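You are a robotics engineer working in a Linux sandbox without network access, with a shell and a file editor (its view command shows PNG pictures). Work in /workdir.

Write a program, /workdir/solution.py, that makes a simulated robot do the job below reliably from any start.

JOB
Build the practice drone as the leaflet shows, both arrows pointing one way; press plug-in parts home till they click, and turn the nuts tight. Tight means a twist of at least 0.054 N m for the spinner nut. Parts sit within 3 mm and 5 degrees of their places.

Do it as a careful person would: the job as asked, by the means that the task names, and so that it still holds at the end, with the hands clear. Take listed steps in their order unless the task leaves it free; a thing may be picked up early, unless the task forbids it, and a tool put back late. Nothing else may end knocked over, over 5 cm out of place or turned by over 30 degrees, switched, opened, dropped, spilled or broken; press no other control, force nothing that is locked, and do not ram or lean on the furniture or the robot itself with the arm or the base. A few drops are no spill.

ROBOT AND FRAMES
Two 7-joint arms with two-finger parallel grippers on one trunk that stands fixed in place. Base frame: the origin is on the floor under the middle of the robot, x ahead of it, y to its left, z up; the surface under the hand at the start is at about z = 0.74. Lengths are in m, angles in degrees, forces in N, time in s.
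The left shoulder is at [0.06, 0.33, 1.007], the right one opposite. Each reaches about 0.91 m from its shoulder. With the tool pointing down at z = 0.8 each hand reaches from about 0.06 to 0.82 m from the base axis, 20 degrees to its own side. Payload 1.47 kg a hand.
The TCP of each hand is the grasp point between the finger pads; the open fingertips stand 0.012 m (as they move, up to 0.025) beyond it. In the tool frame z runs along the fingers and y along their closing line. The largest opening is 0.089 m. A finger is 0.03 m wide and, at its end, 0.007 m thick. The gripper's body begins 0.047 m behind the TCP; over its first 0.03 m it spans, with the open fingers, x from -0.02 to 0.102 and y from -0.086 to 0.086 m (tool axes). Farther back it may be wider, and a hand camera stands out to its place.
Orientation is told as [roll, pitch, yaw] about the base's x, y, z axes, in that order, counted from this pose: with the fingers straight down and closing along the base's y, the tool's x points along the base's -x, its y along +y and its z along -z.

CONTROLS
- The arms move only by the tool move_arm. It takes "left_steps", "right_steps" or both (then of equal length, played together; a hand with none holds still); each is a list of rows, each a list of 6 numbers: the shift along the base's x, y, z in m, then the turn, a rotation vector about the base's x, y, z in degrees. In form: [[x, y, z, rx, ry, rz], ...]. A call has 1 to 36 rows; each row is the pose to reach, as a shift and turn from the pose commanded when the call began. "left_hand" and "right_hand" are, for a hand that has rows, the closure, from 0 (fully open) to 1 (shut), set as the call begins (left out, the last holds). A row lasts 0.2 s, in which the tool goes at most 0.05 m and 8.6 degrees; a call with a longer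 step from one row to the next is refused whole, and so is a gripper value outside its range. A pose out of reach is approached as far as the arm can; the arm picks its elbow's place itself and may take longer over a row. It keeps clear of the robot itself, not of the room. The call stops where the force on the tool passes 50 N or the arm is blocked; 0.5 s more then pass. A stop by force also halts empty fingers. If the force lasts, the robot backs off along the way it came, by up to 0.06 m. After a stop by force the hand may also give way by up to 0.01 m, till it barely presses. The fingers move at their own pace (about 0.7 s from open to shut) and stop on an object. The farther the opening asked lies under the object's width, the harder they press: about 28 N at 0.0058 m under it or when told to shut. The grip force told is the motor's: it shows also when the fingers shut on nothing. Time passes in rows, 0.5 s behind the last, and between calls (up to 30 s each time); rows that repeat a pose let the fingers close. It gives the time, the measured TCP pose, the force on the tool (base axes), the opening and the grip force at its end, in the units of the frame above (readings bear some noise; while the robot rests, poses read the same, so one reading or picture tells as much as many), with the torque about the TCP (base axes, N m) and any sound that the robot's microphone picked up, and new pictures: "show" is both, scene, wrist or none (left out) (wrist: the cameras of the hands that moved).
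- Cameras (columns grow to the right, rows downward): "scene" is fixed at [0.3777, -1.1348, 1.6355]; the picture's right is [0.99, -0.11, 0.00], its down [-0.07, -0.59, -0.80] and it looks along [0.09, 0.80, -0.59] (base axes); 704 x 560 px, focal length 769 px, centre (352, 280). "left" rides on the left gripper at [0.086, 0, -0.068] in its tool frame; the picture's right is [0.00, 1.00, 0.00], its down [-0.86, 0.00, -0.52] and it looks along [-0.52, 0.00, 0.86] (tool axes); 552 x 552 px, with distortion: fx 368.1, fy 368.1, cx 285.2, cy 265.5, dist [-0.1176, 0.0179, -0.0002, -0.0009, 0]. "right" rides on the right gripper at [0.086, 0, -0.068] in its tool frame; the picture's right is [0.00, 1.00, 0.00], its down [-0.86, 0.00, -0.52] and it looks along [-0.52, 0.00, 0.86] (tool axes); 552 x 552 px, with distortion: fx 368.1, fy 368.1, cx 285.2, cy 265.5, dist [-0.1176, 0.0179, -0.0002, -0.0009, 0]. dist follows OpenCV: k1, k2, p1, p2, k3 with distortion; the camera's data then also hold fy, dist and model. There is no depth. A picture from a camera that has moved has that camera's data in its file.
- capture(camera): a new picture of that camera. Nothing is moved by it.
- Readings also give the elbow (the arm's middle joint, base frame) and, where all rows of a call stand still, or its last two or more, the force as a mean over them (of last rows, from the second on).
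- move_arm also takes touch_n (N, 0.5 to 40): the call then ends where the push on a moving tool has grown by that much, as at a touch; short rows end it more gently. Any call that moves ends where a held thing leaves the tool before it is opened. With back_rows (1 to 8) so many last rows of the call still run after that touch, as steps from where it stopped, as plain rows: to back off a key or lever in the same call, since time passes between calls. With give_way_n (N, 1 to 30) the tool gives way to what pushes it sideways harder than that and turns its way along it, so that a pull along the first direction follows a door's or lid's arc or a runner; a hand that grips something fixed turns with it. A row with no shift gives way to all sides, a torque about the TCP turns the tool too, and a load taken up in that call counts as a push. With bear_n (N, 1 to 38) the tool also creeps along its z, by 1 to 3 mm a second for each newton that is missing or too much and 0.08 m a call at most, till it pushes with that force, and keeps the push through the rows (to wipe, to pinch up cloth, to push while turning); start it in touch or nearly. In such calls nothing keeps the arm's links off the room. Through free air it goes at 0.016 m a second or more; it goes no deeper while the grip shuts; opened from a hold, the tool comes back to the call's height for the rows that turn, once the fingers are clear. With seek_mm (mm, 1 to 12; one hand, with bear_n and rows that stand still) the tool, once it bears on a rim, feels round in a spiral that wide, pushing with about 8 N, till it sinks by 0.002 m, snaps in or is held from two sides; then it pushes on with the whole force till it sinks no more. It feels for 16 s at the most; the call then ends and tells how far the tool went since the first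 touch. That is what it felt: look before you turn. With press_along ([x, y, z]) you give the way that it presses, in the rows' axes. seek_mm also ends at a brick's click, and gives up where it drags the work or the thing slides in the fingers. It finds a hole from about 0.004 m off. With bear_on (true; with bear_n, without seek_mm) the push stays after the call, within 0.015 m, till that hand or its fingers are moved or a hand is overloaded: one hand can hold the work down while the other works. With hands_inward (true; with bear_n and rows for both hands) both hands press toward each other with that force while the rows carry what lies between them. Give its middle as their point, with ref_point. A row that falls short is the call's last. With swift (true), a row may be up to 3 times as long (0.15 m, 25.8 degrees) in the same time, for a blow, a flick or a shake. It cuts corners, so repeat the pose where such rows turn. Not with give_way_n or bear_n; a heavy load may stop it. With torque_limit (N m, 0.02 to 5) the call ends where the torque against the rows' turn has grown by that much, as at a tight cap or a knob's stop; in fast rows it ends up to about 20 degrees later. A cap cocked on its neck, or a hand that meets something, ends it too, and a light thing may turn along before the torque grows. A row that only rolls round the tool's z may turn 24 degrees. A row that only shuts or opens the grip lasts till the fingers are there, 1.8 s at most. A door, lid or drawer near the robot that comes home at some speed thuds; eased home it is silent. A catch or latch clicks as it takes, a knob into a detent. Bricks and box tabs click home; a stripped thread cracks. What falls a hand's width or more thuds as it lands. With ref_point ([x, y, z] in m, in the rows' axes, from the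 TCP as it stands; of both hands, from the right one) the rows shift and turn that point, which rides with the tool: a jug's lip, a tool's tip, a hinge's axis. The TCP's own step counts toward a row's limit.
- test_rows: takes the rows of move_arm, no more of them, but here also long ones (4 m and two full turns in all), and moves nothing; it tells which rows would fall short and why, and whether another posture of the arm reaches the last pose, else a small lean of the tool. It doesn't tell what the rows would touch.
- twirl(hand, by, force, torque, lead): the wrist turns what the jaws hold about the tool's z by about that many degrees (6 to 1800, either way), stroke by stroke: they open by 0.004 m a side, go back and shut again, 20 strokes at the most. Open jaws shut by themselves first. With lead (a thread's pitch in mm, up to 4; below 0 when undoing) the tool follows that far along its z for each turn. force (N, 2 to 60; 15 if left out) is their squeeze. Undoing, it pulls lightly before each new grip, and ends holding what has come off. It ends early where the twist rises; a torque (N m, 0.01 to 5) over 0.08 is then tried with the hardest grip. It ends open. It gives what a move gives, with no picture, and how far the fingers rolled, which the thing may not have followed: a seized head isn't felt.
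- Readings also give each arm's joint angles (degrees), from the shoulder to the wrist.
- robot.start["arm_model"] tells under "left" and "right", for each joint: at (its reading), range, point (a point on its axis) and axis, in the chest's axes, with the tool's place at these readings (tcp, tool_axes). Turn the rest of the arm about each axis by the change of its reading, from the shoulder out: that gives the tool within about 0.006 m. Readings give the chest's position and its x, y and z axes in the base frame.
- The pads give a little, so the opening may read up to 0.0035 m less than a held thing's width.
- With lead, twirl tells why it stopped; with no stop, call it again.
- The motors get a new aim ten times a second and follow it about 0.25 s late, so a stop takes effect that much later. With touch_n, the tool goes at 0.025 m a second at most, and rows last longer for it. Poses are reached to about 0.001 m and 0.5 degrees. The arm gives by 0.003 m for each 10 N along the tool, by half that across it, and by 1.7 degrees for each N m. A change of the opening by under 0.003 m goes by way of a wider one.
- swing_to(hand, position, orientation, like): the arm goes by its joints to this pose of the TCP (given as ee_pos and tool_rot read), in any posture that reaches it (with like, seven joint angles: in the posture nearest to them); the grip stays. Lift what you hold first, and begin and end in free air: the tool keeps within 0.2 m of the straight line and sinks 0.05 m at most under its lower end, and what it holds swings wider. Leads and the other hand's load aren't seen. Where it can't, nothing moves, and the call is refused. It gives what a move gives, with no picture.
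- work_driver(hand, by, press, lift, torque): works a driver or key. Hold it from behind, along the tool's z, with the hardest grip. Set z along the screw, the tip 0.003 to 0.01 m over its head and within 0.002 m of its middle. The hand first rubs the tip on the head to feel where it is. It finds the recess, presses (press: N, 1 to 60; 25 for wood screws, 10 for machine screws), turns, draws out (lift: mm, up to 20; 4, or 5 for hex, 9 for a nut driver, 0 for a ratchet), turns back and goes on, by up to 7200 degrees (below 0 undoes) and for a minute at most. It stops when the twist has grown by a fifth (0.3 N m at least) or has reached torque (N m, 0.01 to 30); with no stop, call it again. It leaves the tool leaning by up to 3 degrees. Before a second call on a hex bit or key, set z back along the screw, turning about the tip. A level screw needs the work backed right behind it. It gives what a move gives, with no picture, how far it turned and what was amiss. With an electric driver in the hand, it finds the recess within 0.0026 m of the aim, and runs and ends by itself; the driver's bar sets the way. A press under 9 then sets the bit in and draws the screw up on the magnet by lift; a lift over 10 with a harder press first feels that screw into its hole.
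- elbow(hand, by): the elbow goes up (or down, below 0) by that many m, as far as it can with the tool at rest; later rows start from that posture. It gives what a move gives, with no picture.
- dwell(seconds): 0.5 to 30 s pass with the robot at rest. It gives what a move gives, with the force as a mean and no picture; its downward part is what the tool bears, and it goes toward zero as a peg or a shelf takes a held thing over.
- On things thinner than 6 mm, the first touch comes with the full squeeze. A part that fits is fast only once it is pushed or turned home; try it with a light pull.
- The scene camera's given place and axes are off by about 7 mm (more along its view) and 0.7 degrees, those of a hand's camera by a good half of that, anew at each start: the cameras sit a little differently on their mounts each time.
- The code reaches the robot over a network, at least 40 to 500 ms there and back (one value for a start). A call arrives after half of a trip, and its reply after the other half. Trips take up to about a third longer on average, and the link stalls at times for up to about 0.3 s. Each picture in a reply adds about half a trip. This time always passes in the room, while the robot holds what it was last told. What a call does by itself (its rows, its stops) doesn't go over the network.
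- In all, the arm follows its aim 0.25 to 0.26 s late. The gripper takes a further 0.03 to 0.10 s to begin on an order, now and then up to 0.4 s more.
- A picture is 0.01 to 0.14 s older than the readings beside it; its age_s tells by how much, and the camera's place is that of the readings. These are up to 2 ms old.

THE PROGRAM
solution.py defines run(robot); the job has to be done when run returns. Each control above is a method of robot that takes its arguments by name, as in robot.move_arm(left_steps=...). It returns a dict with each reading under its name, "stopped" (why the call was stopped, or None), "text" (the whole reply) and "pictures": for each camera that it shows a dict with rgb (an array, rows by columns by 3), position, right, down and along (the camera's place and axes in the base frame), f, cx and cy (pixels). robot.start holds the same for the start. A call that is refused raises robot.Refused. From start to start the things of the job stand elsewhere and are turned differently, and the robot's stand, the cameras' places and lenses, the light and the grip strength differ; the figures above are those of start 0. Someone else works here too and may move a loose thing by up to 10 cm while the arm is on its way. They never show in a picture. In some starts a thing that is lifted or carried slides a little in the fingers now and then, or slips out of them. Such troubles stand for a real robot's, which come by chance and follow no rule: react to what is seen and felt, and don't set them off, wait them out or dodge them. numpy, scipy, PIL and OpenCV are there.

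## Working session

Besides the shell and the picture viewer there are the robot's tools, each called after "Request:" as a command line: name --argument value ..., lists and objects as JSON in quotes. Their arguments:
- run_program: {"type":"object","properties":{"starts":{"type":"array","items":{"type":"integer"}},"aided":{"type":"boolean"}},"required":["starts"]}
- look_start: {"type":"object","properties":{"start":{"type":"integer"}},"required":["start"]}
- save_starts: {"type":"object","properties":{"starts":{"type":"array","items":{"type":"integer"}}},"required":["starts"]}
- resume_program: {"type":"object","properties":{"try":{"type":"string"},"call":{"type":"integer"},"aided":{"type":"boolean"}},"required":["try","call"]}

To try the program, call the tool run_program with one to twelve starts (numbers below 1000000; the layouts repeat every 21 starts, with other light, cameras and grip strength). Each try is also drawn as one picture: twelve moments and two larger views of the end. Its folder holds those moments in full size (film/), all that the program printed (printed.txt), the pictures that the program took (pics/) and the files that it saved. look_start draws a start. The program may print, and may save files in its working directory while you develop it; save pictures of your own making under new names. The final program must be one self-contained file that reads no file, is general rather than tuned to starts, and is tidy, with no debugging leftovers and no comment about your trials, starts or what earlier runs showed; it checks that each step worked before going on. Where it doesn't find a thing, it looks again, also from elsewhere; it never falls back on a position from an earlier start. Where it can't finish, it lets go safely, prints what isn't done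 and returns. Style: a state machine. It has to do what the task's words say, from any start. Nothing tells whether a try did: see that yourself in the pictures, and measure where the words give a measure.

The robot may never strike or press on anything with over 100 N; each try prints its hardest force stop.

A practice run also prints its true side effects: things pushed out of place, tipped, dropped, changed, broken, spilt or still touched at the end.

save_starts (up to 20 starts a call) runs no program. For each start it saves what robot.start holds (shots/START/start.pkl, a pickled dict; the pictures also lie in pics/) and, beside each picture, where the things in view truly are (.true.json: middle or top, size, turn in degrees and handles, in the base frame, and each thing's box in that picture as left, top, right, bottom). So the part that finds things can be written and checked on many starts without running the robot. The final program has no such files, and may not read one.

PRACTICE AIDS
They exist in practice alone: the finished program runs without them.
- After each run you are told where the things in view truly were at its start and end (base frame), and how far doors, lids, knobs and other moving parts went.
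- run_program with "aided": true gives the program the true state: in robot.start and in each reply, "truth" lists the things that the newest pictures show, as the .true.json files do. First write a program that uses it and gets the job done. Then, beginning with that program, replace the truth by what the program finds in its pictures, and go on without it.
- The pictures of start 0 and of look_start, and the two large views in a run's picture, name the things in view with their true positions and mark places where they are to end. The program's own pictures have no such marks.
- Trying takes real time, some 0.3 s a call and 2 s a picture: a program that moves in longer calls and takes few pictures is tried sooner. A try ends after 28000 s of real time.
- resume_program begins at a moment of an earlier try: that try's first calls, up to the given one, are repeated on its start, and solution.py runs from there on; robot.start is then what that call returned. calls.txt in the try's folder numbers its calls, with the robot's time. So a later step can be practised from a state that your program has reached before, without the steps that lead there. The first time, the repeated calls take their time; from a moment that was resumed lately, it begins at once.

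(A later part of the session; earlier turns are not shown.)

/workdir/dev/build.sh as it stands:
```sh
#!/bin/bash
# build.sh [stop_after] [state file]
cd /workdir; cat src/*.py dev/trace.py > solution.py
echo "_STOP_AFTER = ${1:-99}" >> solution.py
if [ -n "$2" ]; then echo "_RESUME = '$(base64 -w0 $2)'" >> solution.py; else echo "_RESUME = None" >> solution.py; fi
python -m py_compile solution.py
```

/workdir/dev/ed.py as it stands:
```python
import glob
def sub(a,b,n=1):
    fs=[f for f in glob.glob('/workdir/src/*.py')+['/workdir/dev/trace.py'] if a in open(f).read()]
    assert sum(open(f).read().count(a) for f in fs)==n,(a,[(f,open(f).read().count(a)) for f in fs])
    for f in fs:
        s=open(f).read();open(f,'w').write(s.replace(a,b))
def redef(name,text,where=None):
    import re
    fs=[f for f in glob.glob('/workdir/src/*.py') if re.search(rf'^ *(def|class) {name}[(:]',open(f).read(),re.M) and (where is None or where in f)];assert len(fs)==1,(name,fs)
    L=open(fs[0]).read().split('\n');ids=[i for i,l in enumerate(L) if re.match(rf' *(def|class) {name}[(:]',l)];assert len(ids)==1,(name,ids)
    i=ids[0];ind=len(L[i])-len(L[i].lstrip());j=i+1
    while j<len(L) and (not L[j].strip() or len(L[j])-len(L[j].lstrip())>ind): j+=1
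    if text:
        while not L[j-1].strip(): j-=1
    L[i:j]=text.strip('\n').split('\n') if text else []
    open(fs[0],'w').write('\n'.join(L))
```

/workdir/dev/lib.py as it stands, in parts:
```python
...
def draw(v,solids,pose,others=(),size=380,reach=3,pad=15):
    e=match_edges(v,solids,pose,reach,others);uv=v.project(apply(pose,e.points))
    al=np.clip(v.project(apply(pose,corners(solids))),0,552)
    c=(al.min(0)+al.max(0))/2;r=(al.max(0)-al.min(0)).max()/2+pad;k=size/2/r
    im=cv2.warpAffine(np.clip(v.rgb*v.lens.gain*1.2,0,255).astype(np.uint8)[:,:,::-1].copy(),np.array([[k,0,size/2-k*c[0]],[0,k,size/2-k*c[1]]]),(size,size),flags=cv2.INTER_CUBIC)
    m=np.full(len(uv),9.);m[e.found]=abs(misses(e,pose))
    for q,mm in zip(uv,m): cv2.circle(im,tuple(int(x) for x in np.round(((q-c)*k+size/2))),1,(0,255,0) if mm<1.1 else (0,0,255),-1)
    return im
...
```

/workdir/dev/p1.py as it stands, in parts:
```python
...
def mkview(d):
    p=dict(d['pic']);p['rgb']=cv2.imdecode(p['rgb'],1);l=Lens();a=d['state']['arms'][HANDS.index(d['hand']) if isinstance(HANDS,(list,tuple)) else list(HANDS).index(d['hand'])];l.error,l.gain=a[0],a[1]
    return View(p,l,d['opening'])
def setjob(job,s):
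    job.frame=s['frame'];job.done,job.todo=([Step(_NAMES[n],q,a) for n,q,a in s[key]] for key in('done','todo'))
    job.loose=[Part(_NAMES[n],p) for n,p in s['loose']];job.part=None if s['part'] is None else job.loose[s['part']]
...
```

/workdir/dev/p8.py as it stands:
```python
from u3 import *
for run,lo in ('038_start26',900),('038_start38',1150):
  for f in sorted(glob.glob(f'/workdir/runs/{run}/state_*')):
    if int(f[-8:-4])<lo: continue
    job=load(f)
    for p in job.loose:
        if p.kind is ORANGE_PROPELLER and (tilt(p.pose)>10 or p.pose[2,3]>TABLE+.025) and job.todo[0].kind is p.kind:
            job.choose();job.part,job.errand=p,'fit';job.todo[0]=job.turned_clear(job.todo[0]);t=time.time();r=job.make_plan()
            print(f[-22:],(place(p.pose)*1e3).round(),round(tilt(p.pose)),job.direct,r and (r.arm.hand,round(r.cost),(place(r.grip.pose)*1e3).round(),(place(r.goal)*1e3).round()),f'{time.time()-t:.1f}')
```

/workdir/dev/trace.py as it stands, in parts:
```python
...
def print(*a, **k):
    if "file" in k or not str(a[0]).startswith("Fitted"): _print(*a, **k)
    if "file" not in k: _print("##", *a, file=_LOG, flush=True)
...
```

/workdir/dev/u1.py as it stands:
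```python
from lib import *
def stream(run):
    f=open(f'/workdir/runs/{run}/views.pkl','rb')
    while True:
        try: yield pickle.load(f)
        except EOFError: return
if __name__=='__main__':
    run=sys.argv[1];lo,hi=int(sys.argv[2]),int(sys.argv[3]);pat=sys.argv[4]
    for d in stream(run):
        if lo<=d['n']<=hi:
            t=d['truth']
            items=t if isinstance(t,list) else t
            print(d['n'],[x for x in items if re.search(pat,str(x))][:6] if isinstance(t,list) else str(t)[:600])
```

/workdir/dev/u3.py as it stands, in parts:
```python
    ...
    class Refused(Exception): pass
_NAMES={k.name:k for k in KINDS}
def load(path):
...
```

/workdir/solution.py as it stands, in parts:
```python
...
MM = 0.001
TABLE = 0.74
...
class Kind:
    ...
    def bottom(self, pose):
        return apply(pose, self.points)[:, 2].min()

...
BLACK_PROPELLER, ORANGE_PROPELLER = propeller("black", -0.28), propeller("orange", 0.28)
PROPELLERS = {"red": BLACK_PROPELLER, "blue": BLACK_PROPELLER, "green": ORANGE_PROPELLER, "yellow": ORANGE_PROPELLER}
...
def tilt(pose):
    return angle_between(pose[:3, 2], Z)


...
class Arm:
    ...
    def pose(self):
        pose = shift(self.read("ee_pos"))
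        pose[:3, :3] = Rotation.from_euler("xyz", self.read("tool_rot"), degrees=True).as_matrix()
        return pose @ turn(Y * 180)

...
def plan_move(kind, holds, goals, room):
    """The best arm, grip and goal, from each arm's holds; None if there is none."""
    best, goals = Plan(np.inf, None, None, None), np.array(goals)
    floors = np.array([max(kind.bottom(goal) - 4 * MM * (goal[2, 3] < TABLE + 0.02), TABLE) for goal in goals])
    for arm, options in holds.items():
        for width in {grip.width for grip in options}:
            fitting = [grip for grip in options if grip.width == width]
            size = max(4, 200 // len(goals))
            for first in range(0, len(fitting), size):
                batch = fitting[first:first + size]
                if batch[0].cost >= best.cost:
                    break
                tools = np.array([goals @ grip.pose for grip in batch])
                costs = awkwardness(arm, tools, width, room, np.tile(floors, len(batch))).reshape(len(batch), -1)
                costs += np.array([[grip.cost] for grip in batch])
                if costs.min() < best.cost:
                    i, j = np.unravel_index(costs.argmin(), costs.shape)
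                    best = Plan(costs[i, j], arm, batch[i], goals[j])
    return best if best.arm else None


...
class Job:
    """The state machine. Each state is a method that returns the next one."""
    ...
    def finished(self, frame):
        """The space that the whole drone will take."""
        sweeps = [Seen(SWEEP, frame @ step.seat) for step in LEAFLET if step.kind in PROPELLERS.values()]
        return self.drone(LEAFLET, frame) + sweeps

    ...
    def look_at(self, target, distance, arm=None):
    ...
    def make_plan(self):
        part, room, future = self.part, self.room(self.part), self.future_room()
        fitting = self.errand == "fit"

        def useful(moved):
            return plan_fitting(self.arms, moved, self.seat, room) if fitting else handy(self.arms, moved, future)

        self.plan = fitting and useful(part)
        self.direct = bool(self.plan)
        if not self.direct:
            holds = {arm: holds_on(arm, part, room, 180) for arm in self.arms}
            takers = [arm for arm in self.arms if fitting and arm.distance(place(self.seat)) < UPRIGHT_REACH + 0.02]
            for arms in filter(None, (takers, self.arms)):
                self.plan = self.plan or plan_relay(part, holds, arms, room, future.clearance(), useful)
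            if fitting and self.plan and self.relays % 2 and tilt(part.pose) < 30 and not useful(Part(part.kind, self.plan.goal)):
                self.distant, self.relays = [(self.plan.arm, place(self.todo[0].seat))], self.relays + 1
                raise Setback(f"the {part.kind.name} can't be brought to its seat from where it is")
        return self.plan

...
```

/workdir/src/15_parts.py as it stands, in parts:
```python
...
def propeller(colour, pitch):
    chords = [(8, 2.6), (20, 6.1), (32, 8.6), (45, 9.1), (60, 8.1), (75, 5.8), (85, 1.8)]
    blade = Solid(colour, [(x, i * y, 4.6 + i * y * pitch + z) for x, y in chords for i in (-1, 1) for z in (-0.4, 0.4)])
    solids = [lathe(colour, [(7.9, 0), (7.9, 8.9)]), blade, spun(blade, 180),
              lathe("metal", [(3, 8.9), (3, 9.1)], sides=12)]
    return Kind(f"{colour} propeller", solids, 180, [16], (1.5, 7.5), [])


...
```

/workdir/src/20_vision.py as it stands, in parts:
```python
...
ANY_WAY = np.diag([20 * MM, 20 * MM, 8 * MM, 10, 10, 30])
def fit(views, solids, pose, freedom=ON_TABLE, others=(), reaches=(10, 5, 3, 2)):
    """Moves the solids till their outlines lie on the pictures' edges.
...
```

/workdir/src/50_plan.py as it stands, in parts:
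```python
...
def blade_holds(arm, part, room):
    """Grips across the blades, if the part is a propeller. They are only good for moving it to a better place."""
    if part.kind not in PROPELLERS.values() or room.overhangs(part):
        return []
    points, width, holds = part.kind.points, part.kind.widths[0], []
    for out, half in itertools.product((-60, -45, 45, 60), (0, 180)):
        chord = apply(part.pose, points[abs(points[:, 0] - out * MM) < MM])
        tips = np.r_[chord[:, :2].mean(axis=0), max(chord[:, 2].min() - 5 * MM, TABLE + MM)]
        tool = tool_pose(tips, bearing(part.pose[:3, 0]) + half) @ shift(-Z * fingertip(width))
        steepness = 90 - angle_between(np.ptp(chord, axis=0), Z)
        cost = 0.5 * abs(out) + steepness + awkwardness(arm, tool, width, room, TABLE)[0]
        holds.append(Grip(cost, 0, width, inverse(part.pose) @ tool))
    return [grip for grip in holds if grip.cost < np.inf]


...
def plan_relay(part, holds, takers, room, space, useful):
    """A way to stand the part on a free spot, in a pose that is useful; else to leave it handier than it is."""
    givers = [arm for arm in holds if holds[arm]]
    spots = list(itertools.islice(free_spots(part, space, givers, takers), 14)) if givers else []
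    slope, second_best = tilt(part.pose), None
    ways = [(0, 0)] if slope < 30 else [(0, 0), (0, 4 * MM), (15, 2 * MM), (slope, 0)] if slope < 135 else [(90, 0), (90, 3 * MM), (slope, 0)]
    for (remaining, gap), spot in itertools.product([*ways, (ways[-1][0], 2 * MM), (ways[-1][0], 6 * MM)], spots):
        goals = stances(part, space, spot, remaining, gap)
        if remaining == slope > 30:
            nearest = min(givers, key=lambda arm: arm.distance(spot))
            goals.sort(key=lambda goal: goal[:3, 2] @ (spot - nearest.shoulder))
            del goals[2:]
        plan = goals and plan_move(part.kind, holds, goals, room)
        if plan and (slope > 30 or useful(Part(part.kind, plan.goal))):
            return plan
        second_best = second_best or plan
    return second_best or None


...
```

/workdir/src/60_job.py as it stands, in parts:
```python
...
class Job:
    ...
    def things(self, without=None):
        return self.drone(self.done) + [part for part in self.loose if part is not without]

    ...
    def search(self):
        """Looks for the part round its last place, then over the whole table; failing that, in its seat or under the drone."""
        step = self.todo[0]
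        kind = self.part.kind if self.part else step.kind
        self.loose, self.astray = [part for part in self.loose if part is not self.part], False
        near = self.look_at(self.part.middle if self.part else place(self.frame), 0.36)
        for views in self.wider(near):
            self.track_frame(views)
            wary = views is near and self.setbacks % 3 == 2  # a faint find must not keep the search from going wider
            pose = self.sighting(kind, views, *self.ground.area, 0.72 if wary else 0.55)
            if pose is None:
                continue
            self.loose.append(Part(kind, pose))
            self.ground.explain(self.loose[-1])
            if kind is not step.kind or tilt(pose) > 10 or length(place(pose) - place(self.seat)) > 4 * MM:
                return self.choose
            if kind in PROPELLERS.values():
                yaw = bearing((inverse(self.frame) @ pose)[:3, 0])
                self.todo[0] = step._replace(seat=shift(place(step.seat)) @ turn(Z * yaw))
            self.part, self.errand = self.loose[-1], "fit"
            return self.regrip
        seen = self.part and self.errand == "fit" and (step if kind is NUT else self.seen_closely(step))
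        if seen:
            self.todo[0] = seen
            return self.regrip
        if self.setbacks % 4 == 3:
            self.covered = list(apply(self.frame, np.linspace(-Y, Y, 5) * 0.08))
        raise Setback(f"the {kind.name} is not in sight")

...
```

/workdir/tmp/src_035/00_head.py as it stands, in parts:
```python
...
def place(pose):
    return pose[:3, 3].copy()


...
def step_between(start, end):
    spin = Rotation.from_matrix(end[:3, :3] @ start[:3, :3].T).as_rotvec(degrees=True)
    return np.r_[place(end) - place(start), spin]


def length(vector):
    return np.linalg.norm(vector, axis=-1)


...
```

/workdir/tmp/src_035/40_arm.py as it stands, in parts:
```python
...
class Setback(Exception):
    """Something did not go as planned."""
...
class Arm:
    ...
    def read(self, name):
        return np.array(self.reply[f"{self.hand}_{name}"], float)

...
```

View /workdir/tmp/p.png

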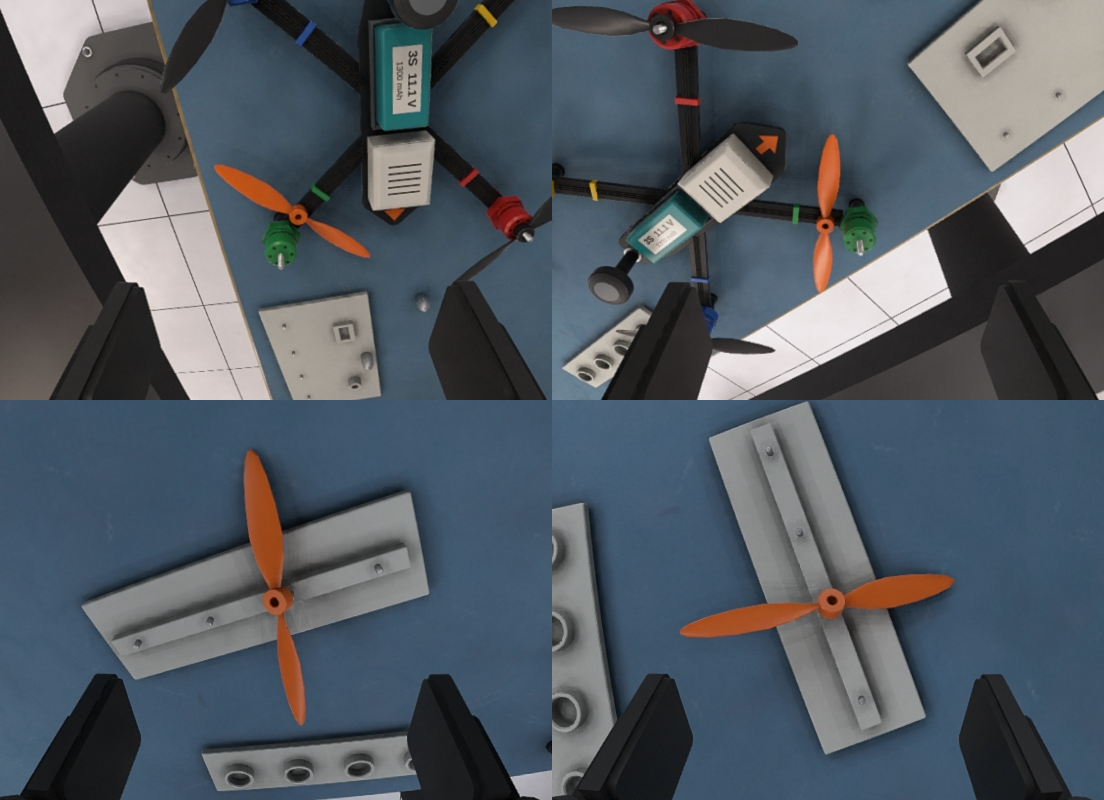

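```bash
cd /workdir/dev && python - <<'E'
from ed import *
sub('''    for (remaining, gap), spot in itertools.product([*ways, (ways[-1][0], 2 * MM), (ways[-1][0], 6 * MM)], spots):
''','''    ways += [(ways[-1][0], gap * MM) for gap in ((2, 5, 12) if part.kind in PROPELLERS.values() else (2,))]
    for (remaining, gap), spot in itertools.product(ways, spots):
''')
sub('''    floors = np.array([max(kind.bottom(goal) - 4 * MM * (goal[2, 3] < TABLE + 0.02), TABLE) for goal in goals])
''','''    floors = np.array([kind.bottom(goal) for goal in goals])
    floors[floors < TABLE + 0.02] = TABLE
''')
sub('''        self.plan = fitting and useful(part)
        self.direct = bool(self.plan)
        if not self.direct:
            holds = {arm: holds_on(arm, part, room, 180) + blade_holds(arm, part, room) for arm in self.arms}
''','''        holds = {arm: blade_holds(arm, part, room) for arm in self.arms}
        by_blade = any(holds.values()) and tilt(part.pose) > 12 and self.setbacks % 2
        self.plan = fitting and not by_blade and useful(part)
        self.direct = bool(self.plan)
        if not self.direct:
            if not by_blade:
                holds = {arm: holds[arm] + holds_on(arm, part, room, 180) for arm in self.arms}
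''')
E
python p8.py | awk 'NR<10 || /start38/' | head -22
cat > blade.py <<'E'
_holds_on = holds_on; _BL = [0]
def holds_on(arm, part, room, most):
    job = _JOB[0]
    return [] if part is job.part and part.kind in PROPELLERS.values() and _BL[0] < 4 else _holds_on(arm, part, room, most)
_choose0 = Job.choose
def _choose1(self):
    if _BL[0] >= 3 or self.setbacks > 3:
        self.look_at(self.part.middle, .3); return None
    props = sorted([p for p in self.loose if p.kind in PROPELLERS.values()], key=lambda p: -p.pose[2, 3])
    self.part = [p for p in props if p.kind is (BLACK_PROPELLER, ORANGE_PROPELLER)[_BL[0] % 2]][-1 if _BL[0] == 2 else 0]; _BL[0] += 1
    self.astray = self.seated = False; self.errand, self.keep_clear = "aside", self.finished(self.frame)
    return self.inspect
Job.choose = _choose1
E
cd ..; dev/build.sh; cat dev/blade.py >> solution.py
```

```text
start26/state_0998.pkz [420.  57. 770.] 1 False ('right', 42, array([45., -0., 22.]), array([ 552., -424.,  745.])) 0.6
start26/state_1013.pkz [421.  57. 770.] 1 False ('right', 42, array([45., -0., 22.]), array([ 552., -424.,  745.])) 0.5
start26/state_1032.pkz [421.  57. 770.] 1 True ('left', 9, array([-0., -0., 28.]), array([459., 100., 800.])) 0.3
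start26/state_1051.pkz [482. 119. 770.] 0 False ('right', 42, array([-45.,   0.,  22.]), array([ 712., -156.,  745.])) 0.6
start26/state_1067.pkz [482. 119. 770.] 0 False ('right', 42, array([45., -0., 22.]), array([ 712., -156.,  745.])) 0.6
start26/state_1086.pkz [482. 119. 770.] 0 False ('right', 42, array([45., -0., 22.]), array([ 552., -424.,  745.])) 0.6
start26/state_1101.pkz [482. 106. 770.] 1 False ('right', 42, array([45., -0., 22.]), array([ 552., -424.,  745.])) 0.6
start26/state_1119.pkz [482. 106. 770.] 1 False ('right', 42, array([45., -0., 22.]), array([ 552., -424.,  745.])) 0.6
start26/state_1136.pkz [479.  92. 770.] 1 False ('right', 42, array([45., -0., 22.]), array([ 552., -424.,  745.])) 0.5
start38/state_1268.pkz [ 414. -209.  794.] 0 False ('right', 42, array([45., -0., 22.]), array([ 712., -424.,  745.])) 0.5
start38/state_1310.pkz [638. 244. 764.] 33 False ('left', 67, array([-49.,  -6.,  16.]), array([521., 492., 750.])) 0.3
start38/state_1374.pkz [638. 244. 761.] 30 False ('left', 67, array([ 0.,  0., 26.]), array([520., 492., 740.])) 0.3
start38/state_1438.pkz [639. 244. 760.] 30 True ('left', 71, array([ 0.,  0., 28.]), array([642.,  -8., 800.])) 0.2
start38/state_1502.pkz [638. 244. 760.] 30 True ('left', 71, array([ 0.,  0., 28.]), array([641.,  -7., 800.])) 0.2
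start38/state_1566.pkz [638. 244. 760.] 30 True ('left', 71, array([ 0.,  0., 28.]), array([641.,  -8., 800.])) 0.2
start38/state_1630.pkz [639. 245. 760.] 29 True ('left', 71, array([ 0.,  0., 28.]), array([641.,  -7., 800.])) 0.2
start38/state_1694.pkz [638. 245. 760.] 29 True ('left', 70, array([ 0.,  0., 28.]), array([641.,  -8., 800.])) 0.2
start38/state_1759.pkz [639. 245. 760.] 29 True ('left', 71, array([ 0.,  0., 28.]), array([641.,  -7., 800.])) 0.2
start38/state_1777.pkz [638. 245. 759.] 29 False None 0.5
start38/state_1795.pkz [639. 244. 765.] 32 False ('left', 76, array([-64.,  -6.,  16.]), array([521., 492., 749.])) 0.3
start38/state_1813.pkz [638. 245. 759.] 29 False None 0.6
start38/state_1830.pkz [638. 245. 760.] 29 False None 0.5
```

Request:
run_program --starts '[21]' --aided true

```text
start 21: the program ran to its end; ended at 319 s after 139 calls; force stops 0; side effects: none; picture: runs/039_start21/film.png
truly, at the start (base frame, m): practice drone frame middle [0.551, 0.032, 0.761], turned 179.0 degrees; black propeller middle [0.612, 0.5, 0.761], turned 15.0 degrees; orange propeller middle [0.639, 0.395, 0.761], turned 15.0 degrees; black propeller middle [0.626, 0.448, 0.761], turned 15.0 degrees; orange propeller middle [0.653, 0.343, 0.761], turned 15.0 degrees; red motor middle [0.35, 0.47, 0.763], turned -163.0 degrees; green motor middle [0.46, 0.542, 0.763], turned -59.0 degrees; blue motor middle [0.602, 0.261, 0.763], turned -10.0 degrees; yellow motor middle [0.399, 0.606, 0.763], turned -96.0 degrees; spinner nut middle [0.392, -0.101, 0.751], turned 153.0 degrees; spinner nut middle [0.401, 0.048, 0.751], turned -93.0 degrees; spinner nut middle [0.365, -0.371, 0.751], turned -77.0 degrees; spinner nut middle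 [0.475, -0.283, 0.759], turned 132.0 degrees; flight controller middle [0.409, -0.439, 0.749], turned -69.0 degrees; white canopy middle [0.736, -0.418, 0.753], turned -136.0 degrees; flight battery middle [0.604, -0.191, 0.752], turned 95.0 degrees
truly, at the end (base frame, m): practice drone frame middle [0.551, 0.032, 0.761], turned 179.0 degrees; black propeller middle [0.554, 0.632, 0.745], turned 60.0 degrees; orange propeller middle [0.672, 0.614, 0.745], turned 104.0 degrees; black propeller middle [0.626, 0.448, 0.761], turned 15.0 degrees; orange propeller middle [0.653, 0.343, 0.761], turned 15.0 degrees; red motor middle [0.35, 0.47, 0.763], turned -163.0 degrees; green motor middle [0.46, 0.542, 0.763], turned -59.0 degrees; blue motor middle [0.602, 0.261, 0.763], turned -10.0 degrees; yellow motor middle [0.399, 0.606, 0.763], turned -96.0 degrees; spinner nut middle [0.392, -0.101, 0.751], turned 153.0 degrees; spinner nut middle [0.401, 0.048, 0.751], turned -93.0 degrees; spinner nut middle [0.365, -0.371, 0.751], turned -77.0 degrees; spinner nut middle [0.475, -0.283, 0.759], turned 132.0 degrees; flight controller middle [0.409, -0.439, 0.749], turned -69.0 degrees; white canopy middle [0.736, -0.418, 0.753], turned -136.0 degrees; flight battery middle [0.604, -0.191, 0.752], turned 95.0 degrees
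Trying again: the fingers did not close on the part
done 0/16 sim 319.1 real 215
```

```bash
cd /workdir && sed -n '/^inspect/,$p' runs/039_start21/trace.txt | grep -E "plan|'hand': 1.0|fit/grasp|find .*'|Trying|touch_n': (5|2.5)" | cut -c1-160
```

```text
     plan aside direct=False left cost 42 lean 0 w16 from [611.8 500.   16. ] y14.5 t0.0 to [550. 632.   5.] y44.5 t0.0 0.4s
     find black propeller: ['0.81 [611.8 499.8  16. ] y14.6 t0.0']
     plan aside direct=False left cost 42 lean 0 w16 from [611.8 499.8  16. ] y14.6 t0.0 to [550. 632.   5.] y44.6 t0.0 0.3s
     fit/grasp 0.88 n153 d[-0.3  0.1  0. ][0. 0. 0.]
  73 164.2 l move_10 {'touch_n': 5} [655.2 511.3  36.4] y14.8 t0.2 F[-1.3  0.9  0.2] w27.6 J=[-10  88   9  50  -7]   
  74 165.9 l move_4 {'hand': 1.0} [655.1 511.3  36.4] y14.8 t0.2 F[ 0.2 -1.2  1.1] w18.1 J=[-10  88   9  50  -7]   
     fit/grasp 0.74 n137 d[-0.1  0.6  0. ][-0.  -0.  -0.1]
  82 182.8 l move_8 {'touch_n': 2.5} [582.7 663.9  31.4] y44.6 t0.2 F[0.6 0.2 0. ] w18.1 J=[-16  89  15  50   3]   
  83 184.8 l move_7 {'touch_n': 2.5} [582.7 663.9  25.5] y44.6 t0.2 F[ 1.1 -0.1  1.2] w18.1 J=[-16  89  15  49   3]   
     plan aside direct=False left cost 44 lean 0 w16 from [638.7 395.5  16. ] y14.6 t0.0 to [672. 614.   5.] y104.6 t0.0 0.4s
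     find orange propeller: ['0.75 [638.7 395.4  16. ] y14.9 t0.0']
     plan aside direct=False left cost 45 lean 0 w16 from [638.7 395.4  16. ] y14.9 t0.0 to [672. 614.   5.] y104.9 t0.0 0.3s
     fit/grasp 0.92 n153 d[0.1 0.5 0. ][ 0.   0.  -0.3]
  97 220.3 l move_10 {'touch_n': 5} [681.6 406.6  37.6] y15.1 t0.5 F[ 0.3 -0.5  1.1] w27.6 J=[-10  87   9  50   2]   
  98 222.0 l move_4 {'hand': 1.0} [681.5 406.9  37.3] y15.1 t0.4 F[ 0.4 -0.5  0.6] w17.9 J=[-10  86   9  51   3]   
     fit/grasp 0.71 n143 d[0.9 1.1 0. ][ 0.  -0.  -0.1]
  107 240.4 l move_8 {'touch_n': 2.5} [662.6 655.8  32.7] y105.1 t0.3 F[-0.1 -0.3  0. ] w17.9 J=[-25  63  24  62  66]   
  108 242.4 l move_7 {'touch_n': 2.5} [662.  656.3  25.6] y105.1 t0.4 F[ 0.4 -0.1 -1. ] w17.9 J=[-25  63  25  62  65]   
     plan aside direct=False left cost 41 lean 0 w16 from [550. 632.   0.] y44.6 t0.0 to [544. 634.   0.] y44.6 t0.0 0.3s
     find black propeller: ['0.79 [551.9 632.2   0. ] y45.4 t0.0']
     plan aside direct=False left cost 41 lean 0 w16 from [551.9 632.2   0. ] y45.4 t0.0 to [544. 634.   0.] y45.4 t0.0 0.3s
     fit/grasp 0.82 n153 d[-0.6 -0.2  0. ][ 0.   0.  -0.1]
  122 276.0 l move_8 {'touch_n': 5} [583.5 664.8  25.3] y45.5 t0.1 F[ 0.   0.  -0.2] w27.8 J=[-20  88  18  50   2]   
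  123 277.8 l move_4 {'hand': 1.0} [582.4 669.9  33.7] y45.8 t0.6 F[-5.3  1.9 11.4] w2.4 J=[-20  88  18  50   2]   
## Trying again: the fingers did not close on the part
```

```bash
cd /workdir/dev && python - <<'E'
from ed import *
sub('max(chord[:, 2].min() - 5 * MM, TABLE + MM)]','chord[:, 2].min() - 5 * MM]')
sub('''"""Grips across the blades, if the part is a propeller. They are only good for moving it to a better place."""''','''"""Grips across a propeller's blades where they stand free. They are only good for moving it to a better place."""''')
E
cd ..; f=runs/038_start26/trace.txt; sed -n '/DROP blue motor/,/Fitted: blue motor/p' $f | grep -E "DROP|find .*'|Trying|slide|plan" | cut -c1-160 | head -30; echo; f=runs/038_start38/trace.txt; sed -n '/DROP black prop/,/Fitted: black/p' $f | grep -E "DROP|find .*'|Trying|slide" | cut -c1-200 | head -20
```

```text
## DROP blue motor on the blue arm [406.6 238.9 111.3] y57.5 t0.1
## Trying again: dropped
## Trying again: the blue motor is not in sight
     find blue motor: ['0.63 [373.7 255.6  14.7] y165.0 t54.0']
     find blue motor: ['0.57 [390.3 244.7  28.7] y163.6 t54.0']
## Trying again: the blue motor is not in sight
     find blue motor: ['0.66 [372.  274.    6.7] y158.4 t54.0']
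     find blue motor: ['0.64 [392.6 249.   28.7] y162.0 t54.0']
     plan fit direct=False left cost 25 lean 0 w28 from [372.  274.    6.7] y158.4 t54.0 to [438. 610.   0.] y-51.6 t0.0 0.5s
## Trying again: the blue motor is not where it was
## Trying again: the blue motor is not in sight
     find blue motor: ['0.64 [372.8 274.    6.7] y160.2 t54.0']
     find blue motor: ['0.64 [405.9 233.7  44. ] y-169.6 t90.0']
## Trying again: the blue motor is not in sight
## Trying again: the blue motor is not in sight
     find blue motor: ['0.56 [378.6 253.6  14.7] y168.3 t54.0']
     find blue motor: ['0.54 [390.6 244.2  28.7] y164.5 t54.0']
     plan fit direct=False left cost 63 lean 25 w28 from [378.6 253.6  14.7] y168.3 t54.0 to [516. 558.   0.] y-71.7 t0.0 0.5s
     find blue motor: ['0.58 [406.5 230.4  45. ] y177.0 t69.8']
## Trying again: the blue motor has moved
     plan fit direct=False left cost 30 lean 20 w28 from [406.5 230.4  45. ] y177.0 t69.8 to [516. 558.   0.] y-152.8 t0.0 0.6s
     find blue motor: ['0.56 [406.5 230.3  45.2] y176.7 t69.7']
     plan fit direct=False left cost 30 lean 20 w28 from [406.5 230.3  45.2] y176.7 t69.7 to [516. 558.   0.] y-153.0 t0.0 0.6s
     plan fit direct=True left cost 6 lean 0 w28 from [516. 558.   0.] y-153.0 t0.0 to [406.9 243.4  31. ] y178.5 t0.0 1.2s
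     find blue motor: ['0.93 [515.7 557.3   0. ] y26.9 t0.0']
     plan fit direct=True left cost 6 lean 0 w28 from [515.7 557.3   0. ] y26.9 t0.0 to [406.9 243.4  31. ] y-1.5 t0.0 1.1s

## DROP black propeller on the red arm [637.3  66.9 130.9] y-82.2 t24.9
## Trying again: dropped
     find black propeller: ['0.53 [635.5  78.3   0. ] y102.9 t0.0']
     find black propeller: ['0.69 [636.6  77.5  19. ] y103.5 t36.7']
## Trying again: the black propeller is not where it was
     find black propeller: ['0.68 [636.5  77.5  18.5] y103.4 t34.9']
     find black propeller: ['0.64 [636.5  77.4  18.7] y103.4 t35.0']
     find black propeller: ['0.71 [636.3  77.4  19.8] y103.4 t36.0']
## Trying again: the black propeller is not where it was
     find black propeller: ['0.58 [636.5  77.7  16.6] y103.4 t34.6']
     find black propeller: ['0.68 [636.5  77.3  19.4] y103.4 t35.1']
## Trying again: the black propeller is not where it was
     find black propeller: ['0.64 [636.5  77.5  19.3] y103.5 t36.0', '0.53 [635.5  77.8   0. ] y102.9 t0.0']
     find black propeller: ['0.67 [636.5  77.4  19.6] y103.5 t36.1']
     find black propeller: ['0.87 [616.2 344.3  16. ] y12.0 t0.0']
## Trying again: FORCED denial of black propeller on the red arm
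     find black propeller: ['0.74 [ 655.1 -144.4   60.6] y85.5 t4.8']
```

```bash
cd /workdir && sed -n 140,171p src/25_find.py; grep -A14 "Trying again: dropped" runs/038_start38/trace.txt | head -0; sed -n '/DROP black prop/,/Fitted: black/p' runs/038_start38/trace.txt | grep -E "^inspect|wrist|Trying" | cut -c1-40 | head -24 | tr '\n' ';'
```

```text
    guesses = sorted((guess for guess in guesses if guess[0] > 0.4), key=lambda guess: -guess[0])
    trials = []
    for rank, (merit, pose, rest) in enumerate(guesses):
        rivals = [other for _, other, its_rest in guesses[:rank] if its_rest == rest and other[:3, 2] @ pose[:3, 2] > 0]
        if rank > 2 and len(rivals) > 2 * (tilt(pose) < 1):
            continue
        reach = round(0.17 * min(kind.radius, 0.035) * views[0].focal[0] / length(place(views[0].camera) - spot))
        found = fit(views, kind.solids, pose, ON_TABLE, known, (max(reach, 2), max(reach // 2, 2), 2))
        if length(place(found.pose) - place(pose)) < 3 * MM + 0.2 * kind.radius:
            trials.append((merit, found))
    if not trials:
        return None
    merit, found = max(trials, key=lambda trial: trial[0] + trial[1].score)
    if len(views) > 1:
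        leaning = fit(views, kind.solids, found.pose, ANY_WAY, known, (8, 5, 3, 2))
        found = leaning if leaning.score > found.score + 0.1 else found
    return found._replace(score=(merit + found.score) / 2)


def find(kind, views, known, centre, half, count=1, floor=0, axis=Z):
    """Up to so many parts of that kind in an area of the table, the most convincing first."""
    proofs = {view: evidence(view, kind.colour, known, floor > 0) for view in views}
    supports, fits = floor + SUPPORTS, []
    for spot in itertools.islice(likely_spots(kind, proofs, centre, half, supports), count + 6):
        found = examine_nut(views, spot, known, supports) if kind is NUT else examine(kind, proofs, spot, known, supports, axis)
        if found and found.score > 0.5 and all(length(place(found.pose) - place(other.pose)) > 0.015 for other in fits):
            fits.append(found)
        if sum(other.score > 0.75 for other in fits) >= count:
            break
    return sorted(fits, key=lambda found: -found.score)


## Trying again: dropped;  914 2462.7 l move_1 {'show': 'wrist'} ;  916 2467.5 l move_1 {'show': 'wrist'} ;  918 2472.7 l move_1 {'show': 'wrist'} ;  921 2480.6 l move_1 {'show': 'wrist'} ;inspect [black propeller] real 1872;  923 2492.3 l move_1 {'show': 'wrist'} ;  926 2500.2 l move_1 {'show': 'wrist'} ;## Trying again: the black propeller is ;  934 2525.0 l move_1 {'show': 'wrist'} ;  936 2529.8 l move_1 {'show': 'wrist'} ;  938 2535.1 l move_1 {'show': 'wrist'} ;  941 2543.2 l move_1 {'show': 'wrist'} ;  945 2557.9 r move_1 {'show': 'wrist'} ;  947 2560.8 r move_1 {'show': 'wrist'} ;  949 2563.7 r move_1 {'show': 'wrist'} ;  951 2566.9 r move_1 {'show': 'wrist'} ;  953 2570.1 r move_1 {'show': 'wrist'} ;  955 2573.8 r move_1 {'show': 'wrist'} ;  957 2577.5 r move_1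 {'show': 'wrist'} ;  959 2581.5 r move_1 {'show': 'wrist'} ;  961 2584.2 r move_1 {'show': 'wrist'} ;  965 2591.5 l move_1 {'show': 'wrist'} ;  967 2594.6 l move_1 {'show': 'wrist'} ;
```

```bash
cd /workdir/dev && cat > p10.py <<'E'
from p1 import *
# every inspect that ended in "not where it was": what would a plain refit from the known pose give?
ims=[]
for f in sorted(glob.glob('/workdir/runs/0[23]*/trace.txt')):
    run=f.split('/')[3]
    if run<'023' or not os.path.exists(f'/workdir/runs/{run}/views.pkl'): continue
    L=open(f).read().split('\n');G=[]
    for i,l in enumerate(L):
        if 'is not where it was' in l and 'frame' not in l: G.append([int(x.split()[0]) for x in L[max(0,i-30):i] if 'wrist\'' in x][-2:])
    if not G: continue
    try: job=load(sorted(glob.glob(f'/workdir/runs/{run}/state_*'))[0])
    except Exception: continue
    D={d['n']:d for d in stream(run) if any(d['n'] in g for g in G)}
    for g in G[:4]:
        vs=[mkview(D[n]) for n in g];setjob(job,D[g[-1]]['state']);p=job.part
        if p is None: continue
        r=fit(vs,p.solids,p.pose,ANY_WAY,job.things(p),(8,5,3,2));s=step_between(p.pose,r.pose)
        print(run,g,p.kind.name,f't{tilt(p.pose):.0f} {r.score:.2f} n{r.count} d{length(s[:3])*1e3:.1f} {length(s[3:]):.0f}')
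        if r.score>.5: ims.append(draw(vs[0],p.solids,r.pose,job.things(p),size=240))
ims+=[ims[0]*0]*(-len(ims)%6);cv2.imwrite('/workdir/tmp/p.png',np.vstack([np.hstack(ims[i:i+6]) for i in range(0,len(ims),6)]))
E
timeout 500 python p10.py > ../tmp/o.txt; wc -l ../tmp/o.txt; awk '{s=$(NF-3); if (s>0.4) print}' ../tmp/o.txt | head -40; awk '{print $(NF-3)}' ../tmp/o.txt | sort | tr '\n' ' '
```

```text
0 ../tmp/o.txtTraceback (most recent call last):
  File "/workdir/dev/p10.py", line 15, in <module>
    vs=[mkview(D[n]) for n in g];setjob(job,D[g[-1]]['state']);p=job.part
                                 ~~~~~~^^^^^^^^^^^^^^^^^^^^^^^
  File "/workdir/dev/p1.py", line 9, in setjob
    job.loose=[Part(_NAMES[n],p) for n,p in s['loose']];job.part=None if s['part'] is None else job.loose[s['part']]
                    ~~~~~~^^^
KeyError: 'green rotor'
```

```bash
cd /workdir/dev && sed -i 's/_NAMES={k.name:k for k in KINDS}/_NAMES={k.name:k for k in [*KINDS,*ROTORS.values()]}/' u3.py; timeout 500 python p10.py > ../tmp/o.txt; wc -l ../tmp/o.txt; awk '{s=$(NF-3); if (s>0.4) print}' ../tmp/o.txt | head -40; awk '{print $(NF-3)}' ../tmp/o.txt | sort | tr '\n' ' '
```

```text
23 ../tmp/o.txt
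026_start53 [1207, 1210] orange propeller t77 0.53 n299 d1.1 1
026_start53 [1271, 1274] orange propeller t76 0.63 n300 d1.0 2
026_start53 [1335, 1338] orange propeller t78 0.59 n300 d2.5 3
027_start48 [755, 758] spinner nut t0 0.58 n31 d3.7 15
028_start61 [197, 200] blue motor t0 0.51 n202 d1.2 0
038_start38 [923, 926] black propeller t37 0.80 n297 d0.6 1
038_start38 [983, 986] black propeller t36 0.81 n295 d0.6 1
038_start38 [1003, 1006] black propeller t35 0.80 n295 d0.1 2
0.00 0.00 0.02 0.02 0.03 0.11 0.14 0.16 0.20 0.22 0.22 0.25 0.26 0.33 0.40 0.51 0.53 0.58 0.59 0.63 0.80 0.80 0.81 
```

View /workdir/tmp/p.png

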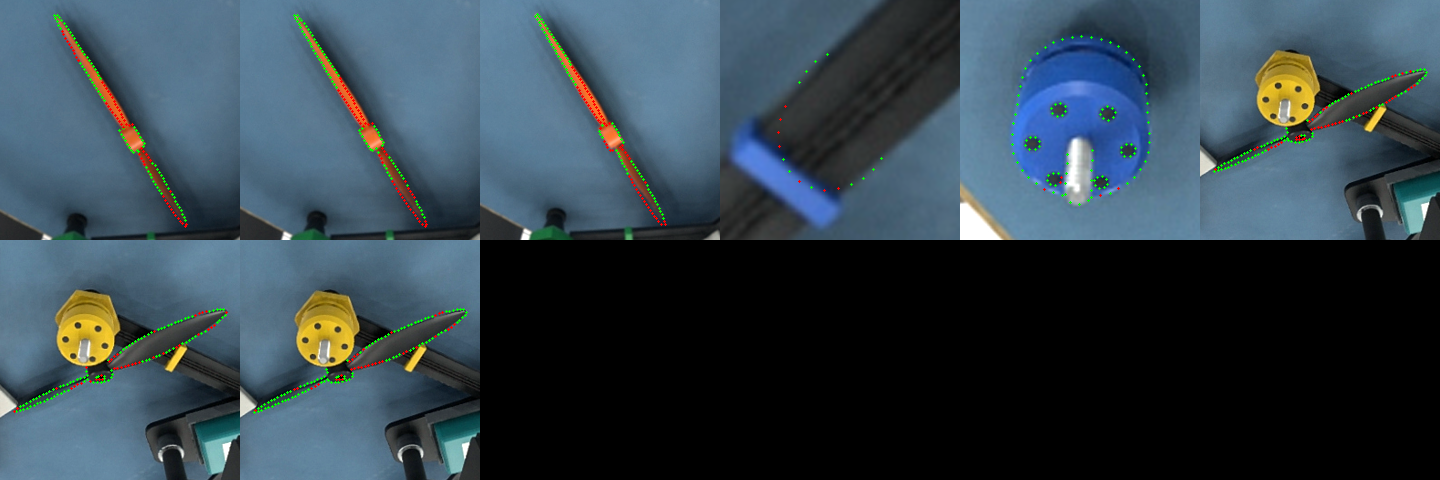

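```bash
cd /workdir/dev && python - <<'E'
from ed import *
sub('''        if pose is None:
            self.astray = True
            raise Setback(f"the {part.kind.name} is not where it was")
''','''        if pose is None:  # it may lean on something
            pose, score, count = fit(views, part.solids, part.pose, ANY_WAY, self.things(part), (8, 5, 3, 2))
            if score < 0.55 or count < 100:
                self.astray = True
                raise Setback(f"the {part.kind.name} is not where it was")
''')
E
cd ..; dev/build.sh; python dev/names.py; cp -r src tmp/src_040; S=""; for d in runs/036_*; do S="$S $(ls $d/state_*.pkz | head -1)"; done; set -- $S; (python dev/dry.py ${@:1:4} > tmp/dry_a.txt 2>&1) & python dev/dry.py ${@:5:4} > tmp/dry_b.txt 2>&1; wait; cat tmp/dry_a.txt tmp/dry_b.txt | grep -oE "start[0-9]+|[bo]pro:[^ ]*|NOPLAN|STRANDED|MISSING|Error.*" | tr '\n' ' '
```

```text
unused globals {'rotor', 'motor', 'run'}
start76 bpro:l bpro:l opro:l opro:l start81 bpro:l bpro:l opro:l opro:l start82 bpro:l bpro:l10(c29) opro:l10(c30) opro:l start83 bpro:l bpro:l10(c29) opro:l opro:l start86 bpro:l25(c41) bpro:l10(c33) opro:l10(c32) opro:l(c26) start89 bpro:l bpro:l opro:l opro:l start91 bpro:l bpro:l opro:l10(c29) opro:l start93 bpro:l bpro:l opro:l10(c32) opro:l 
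```

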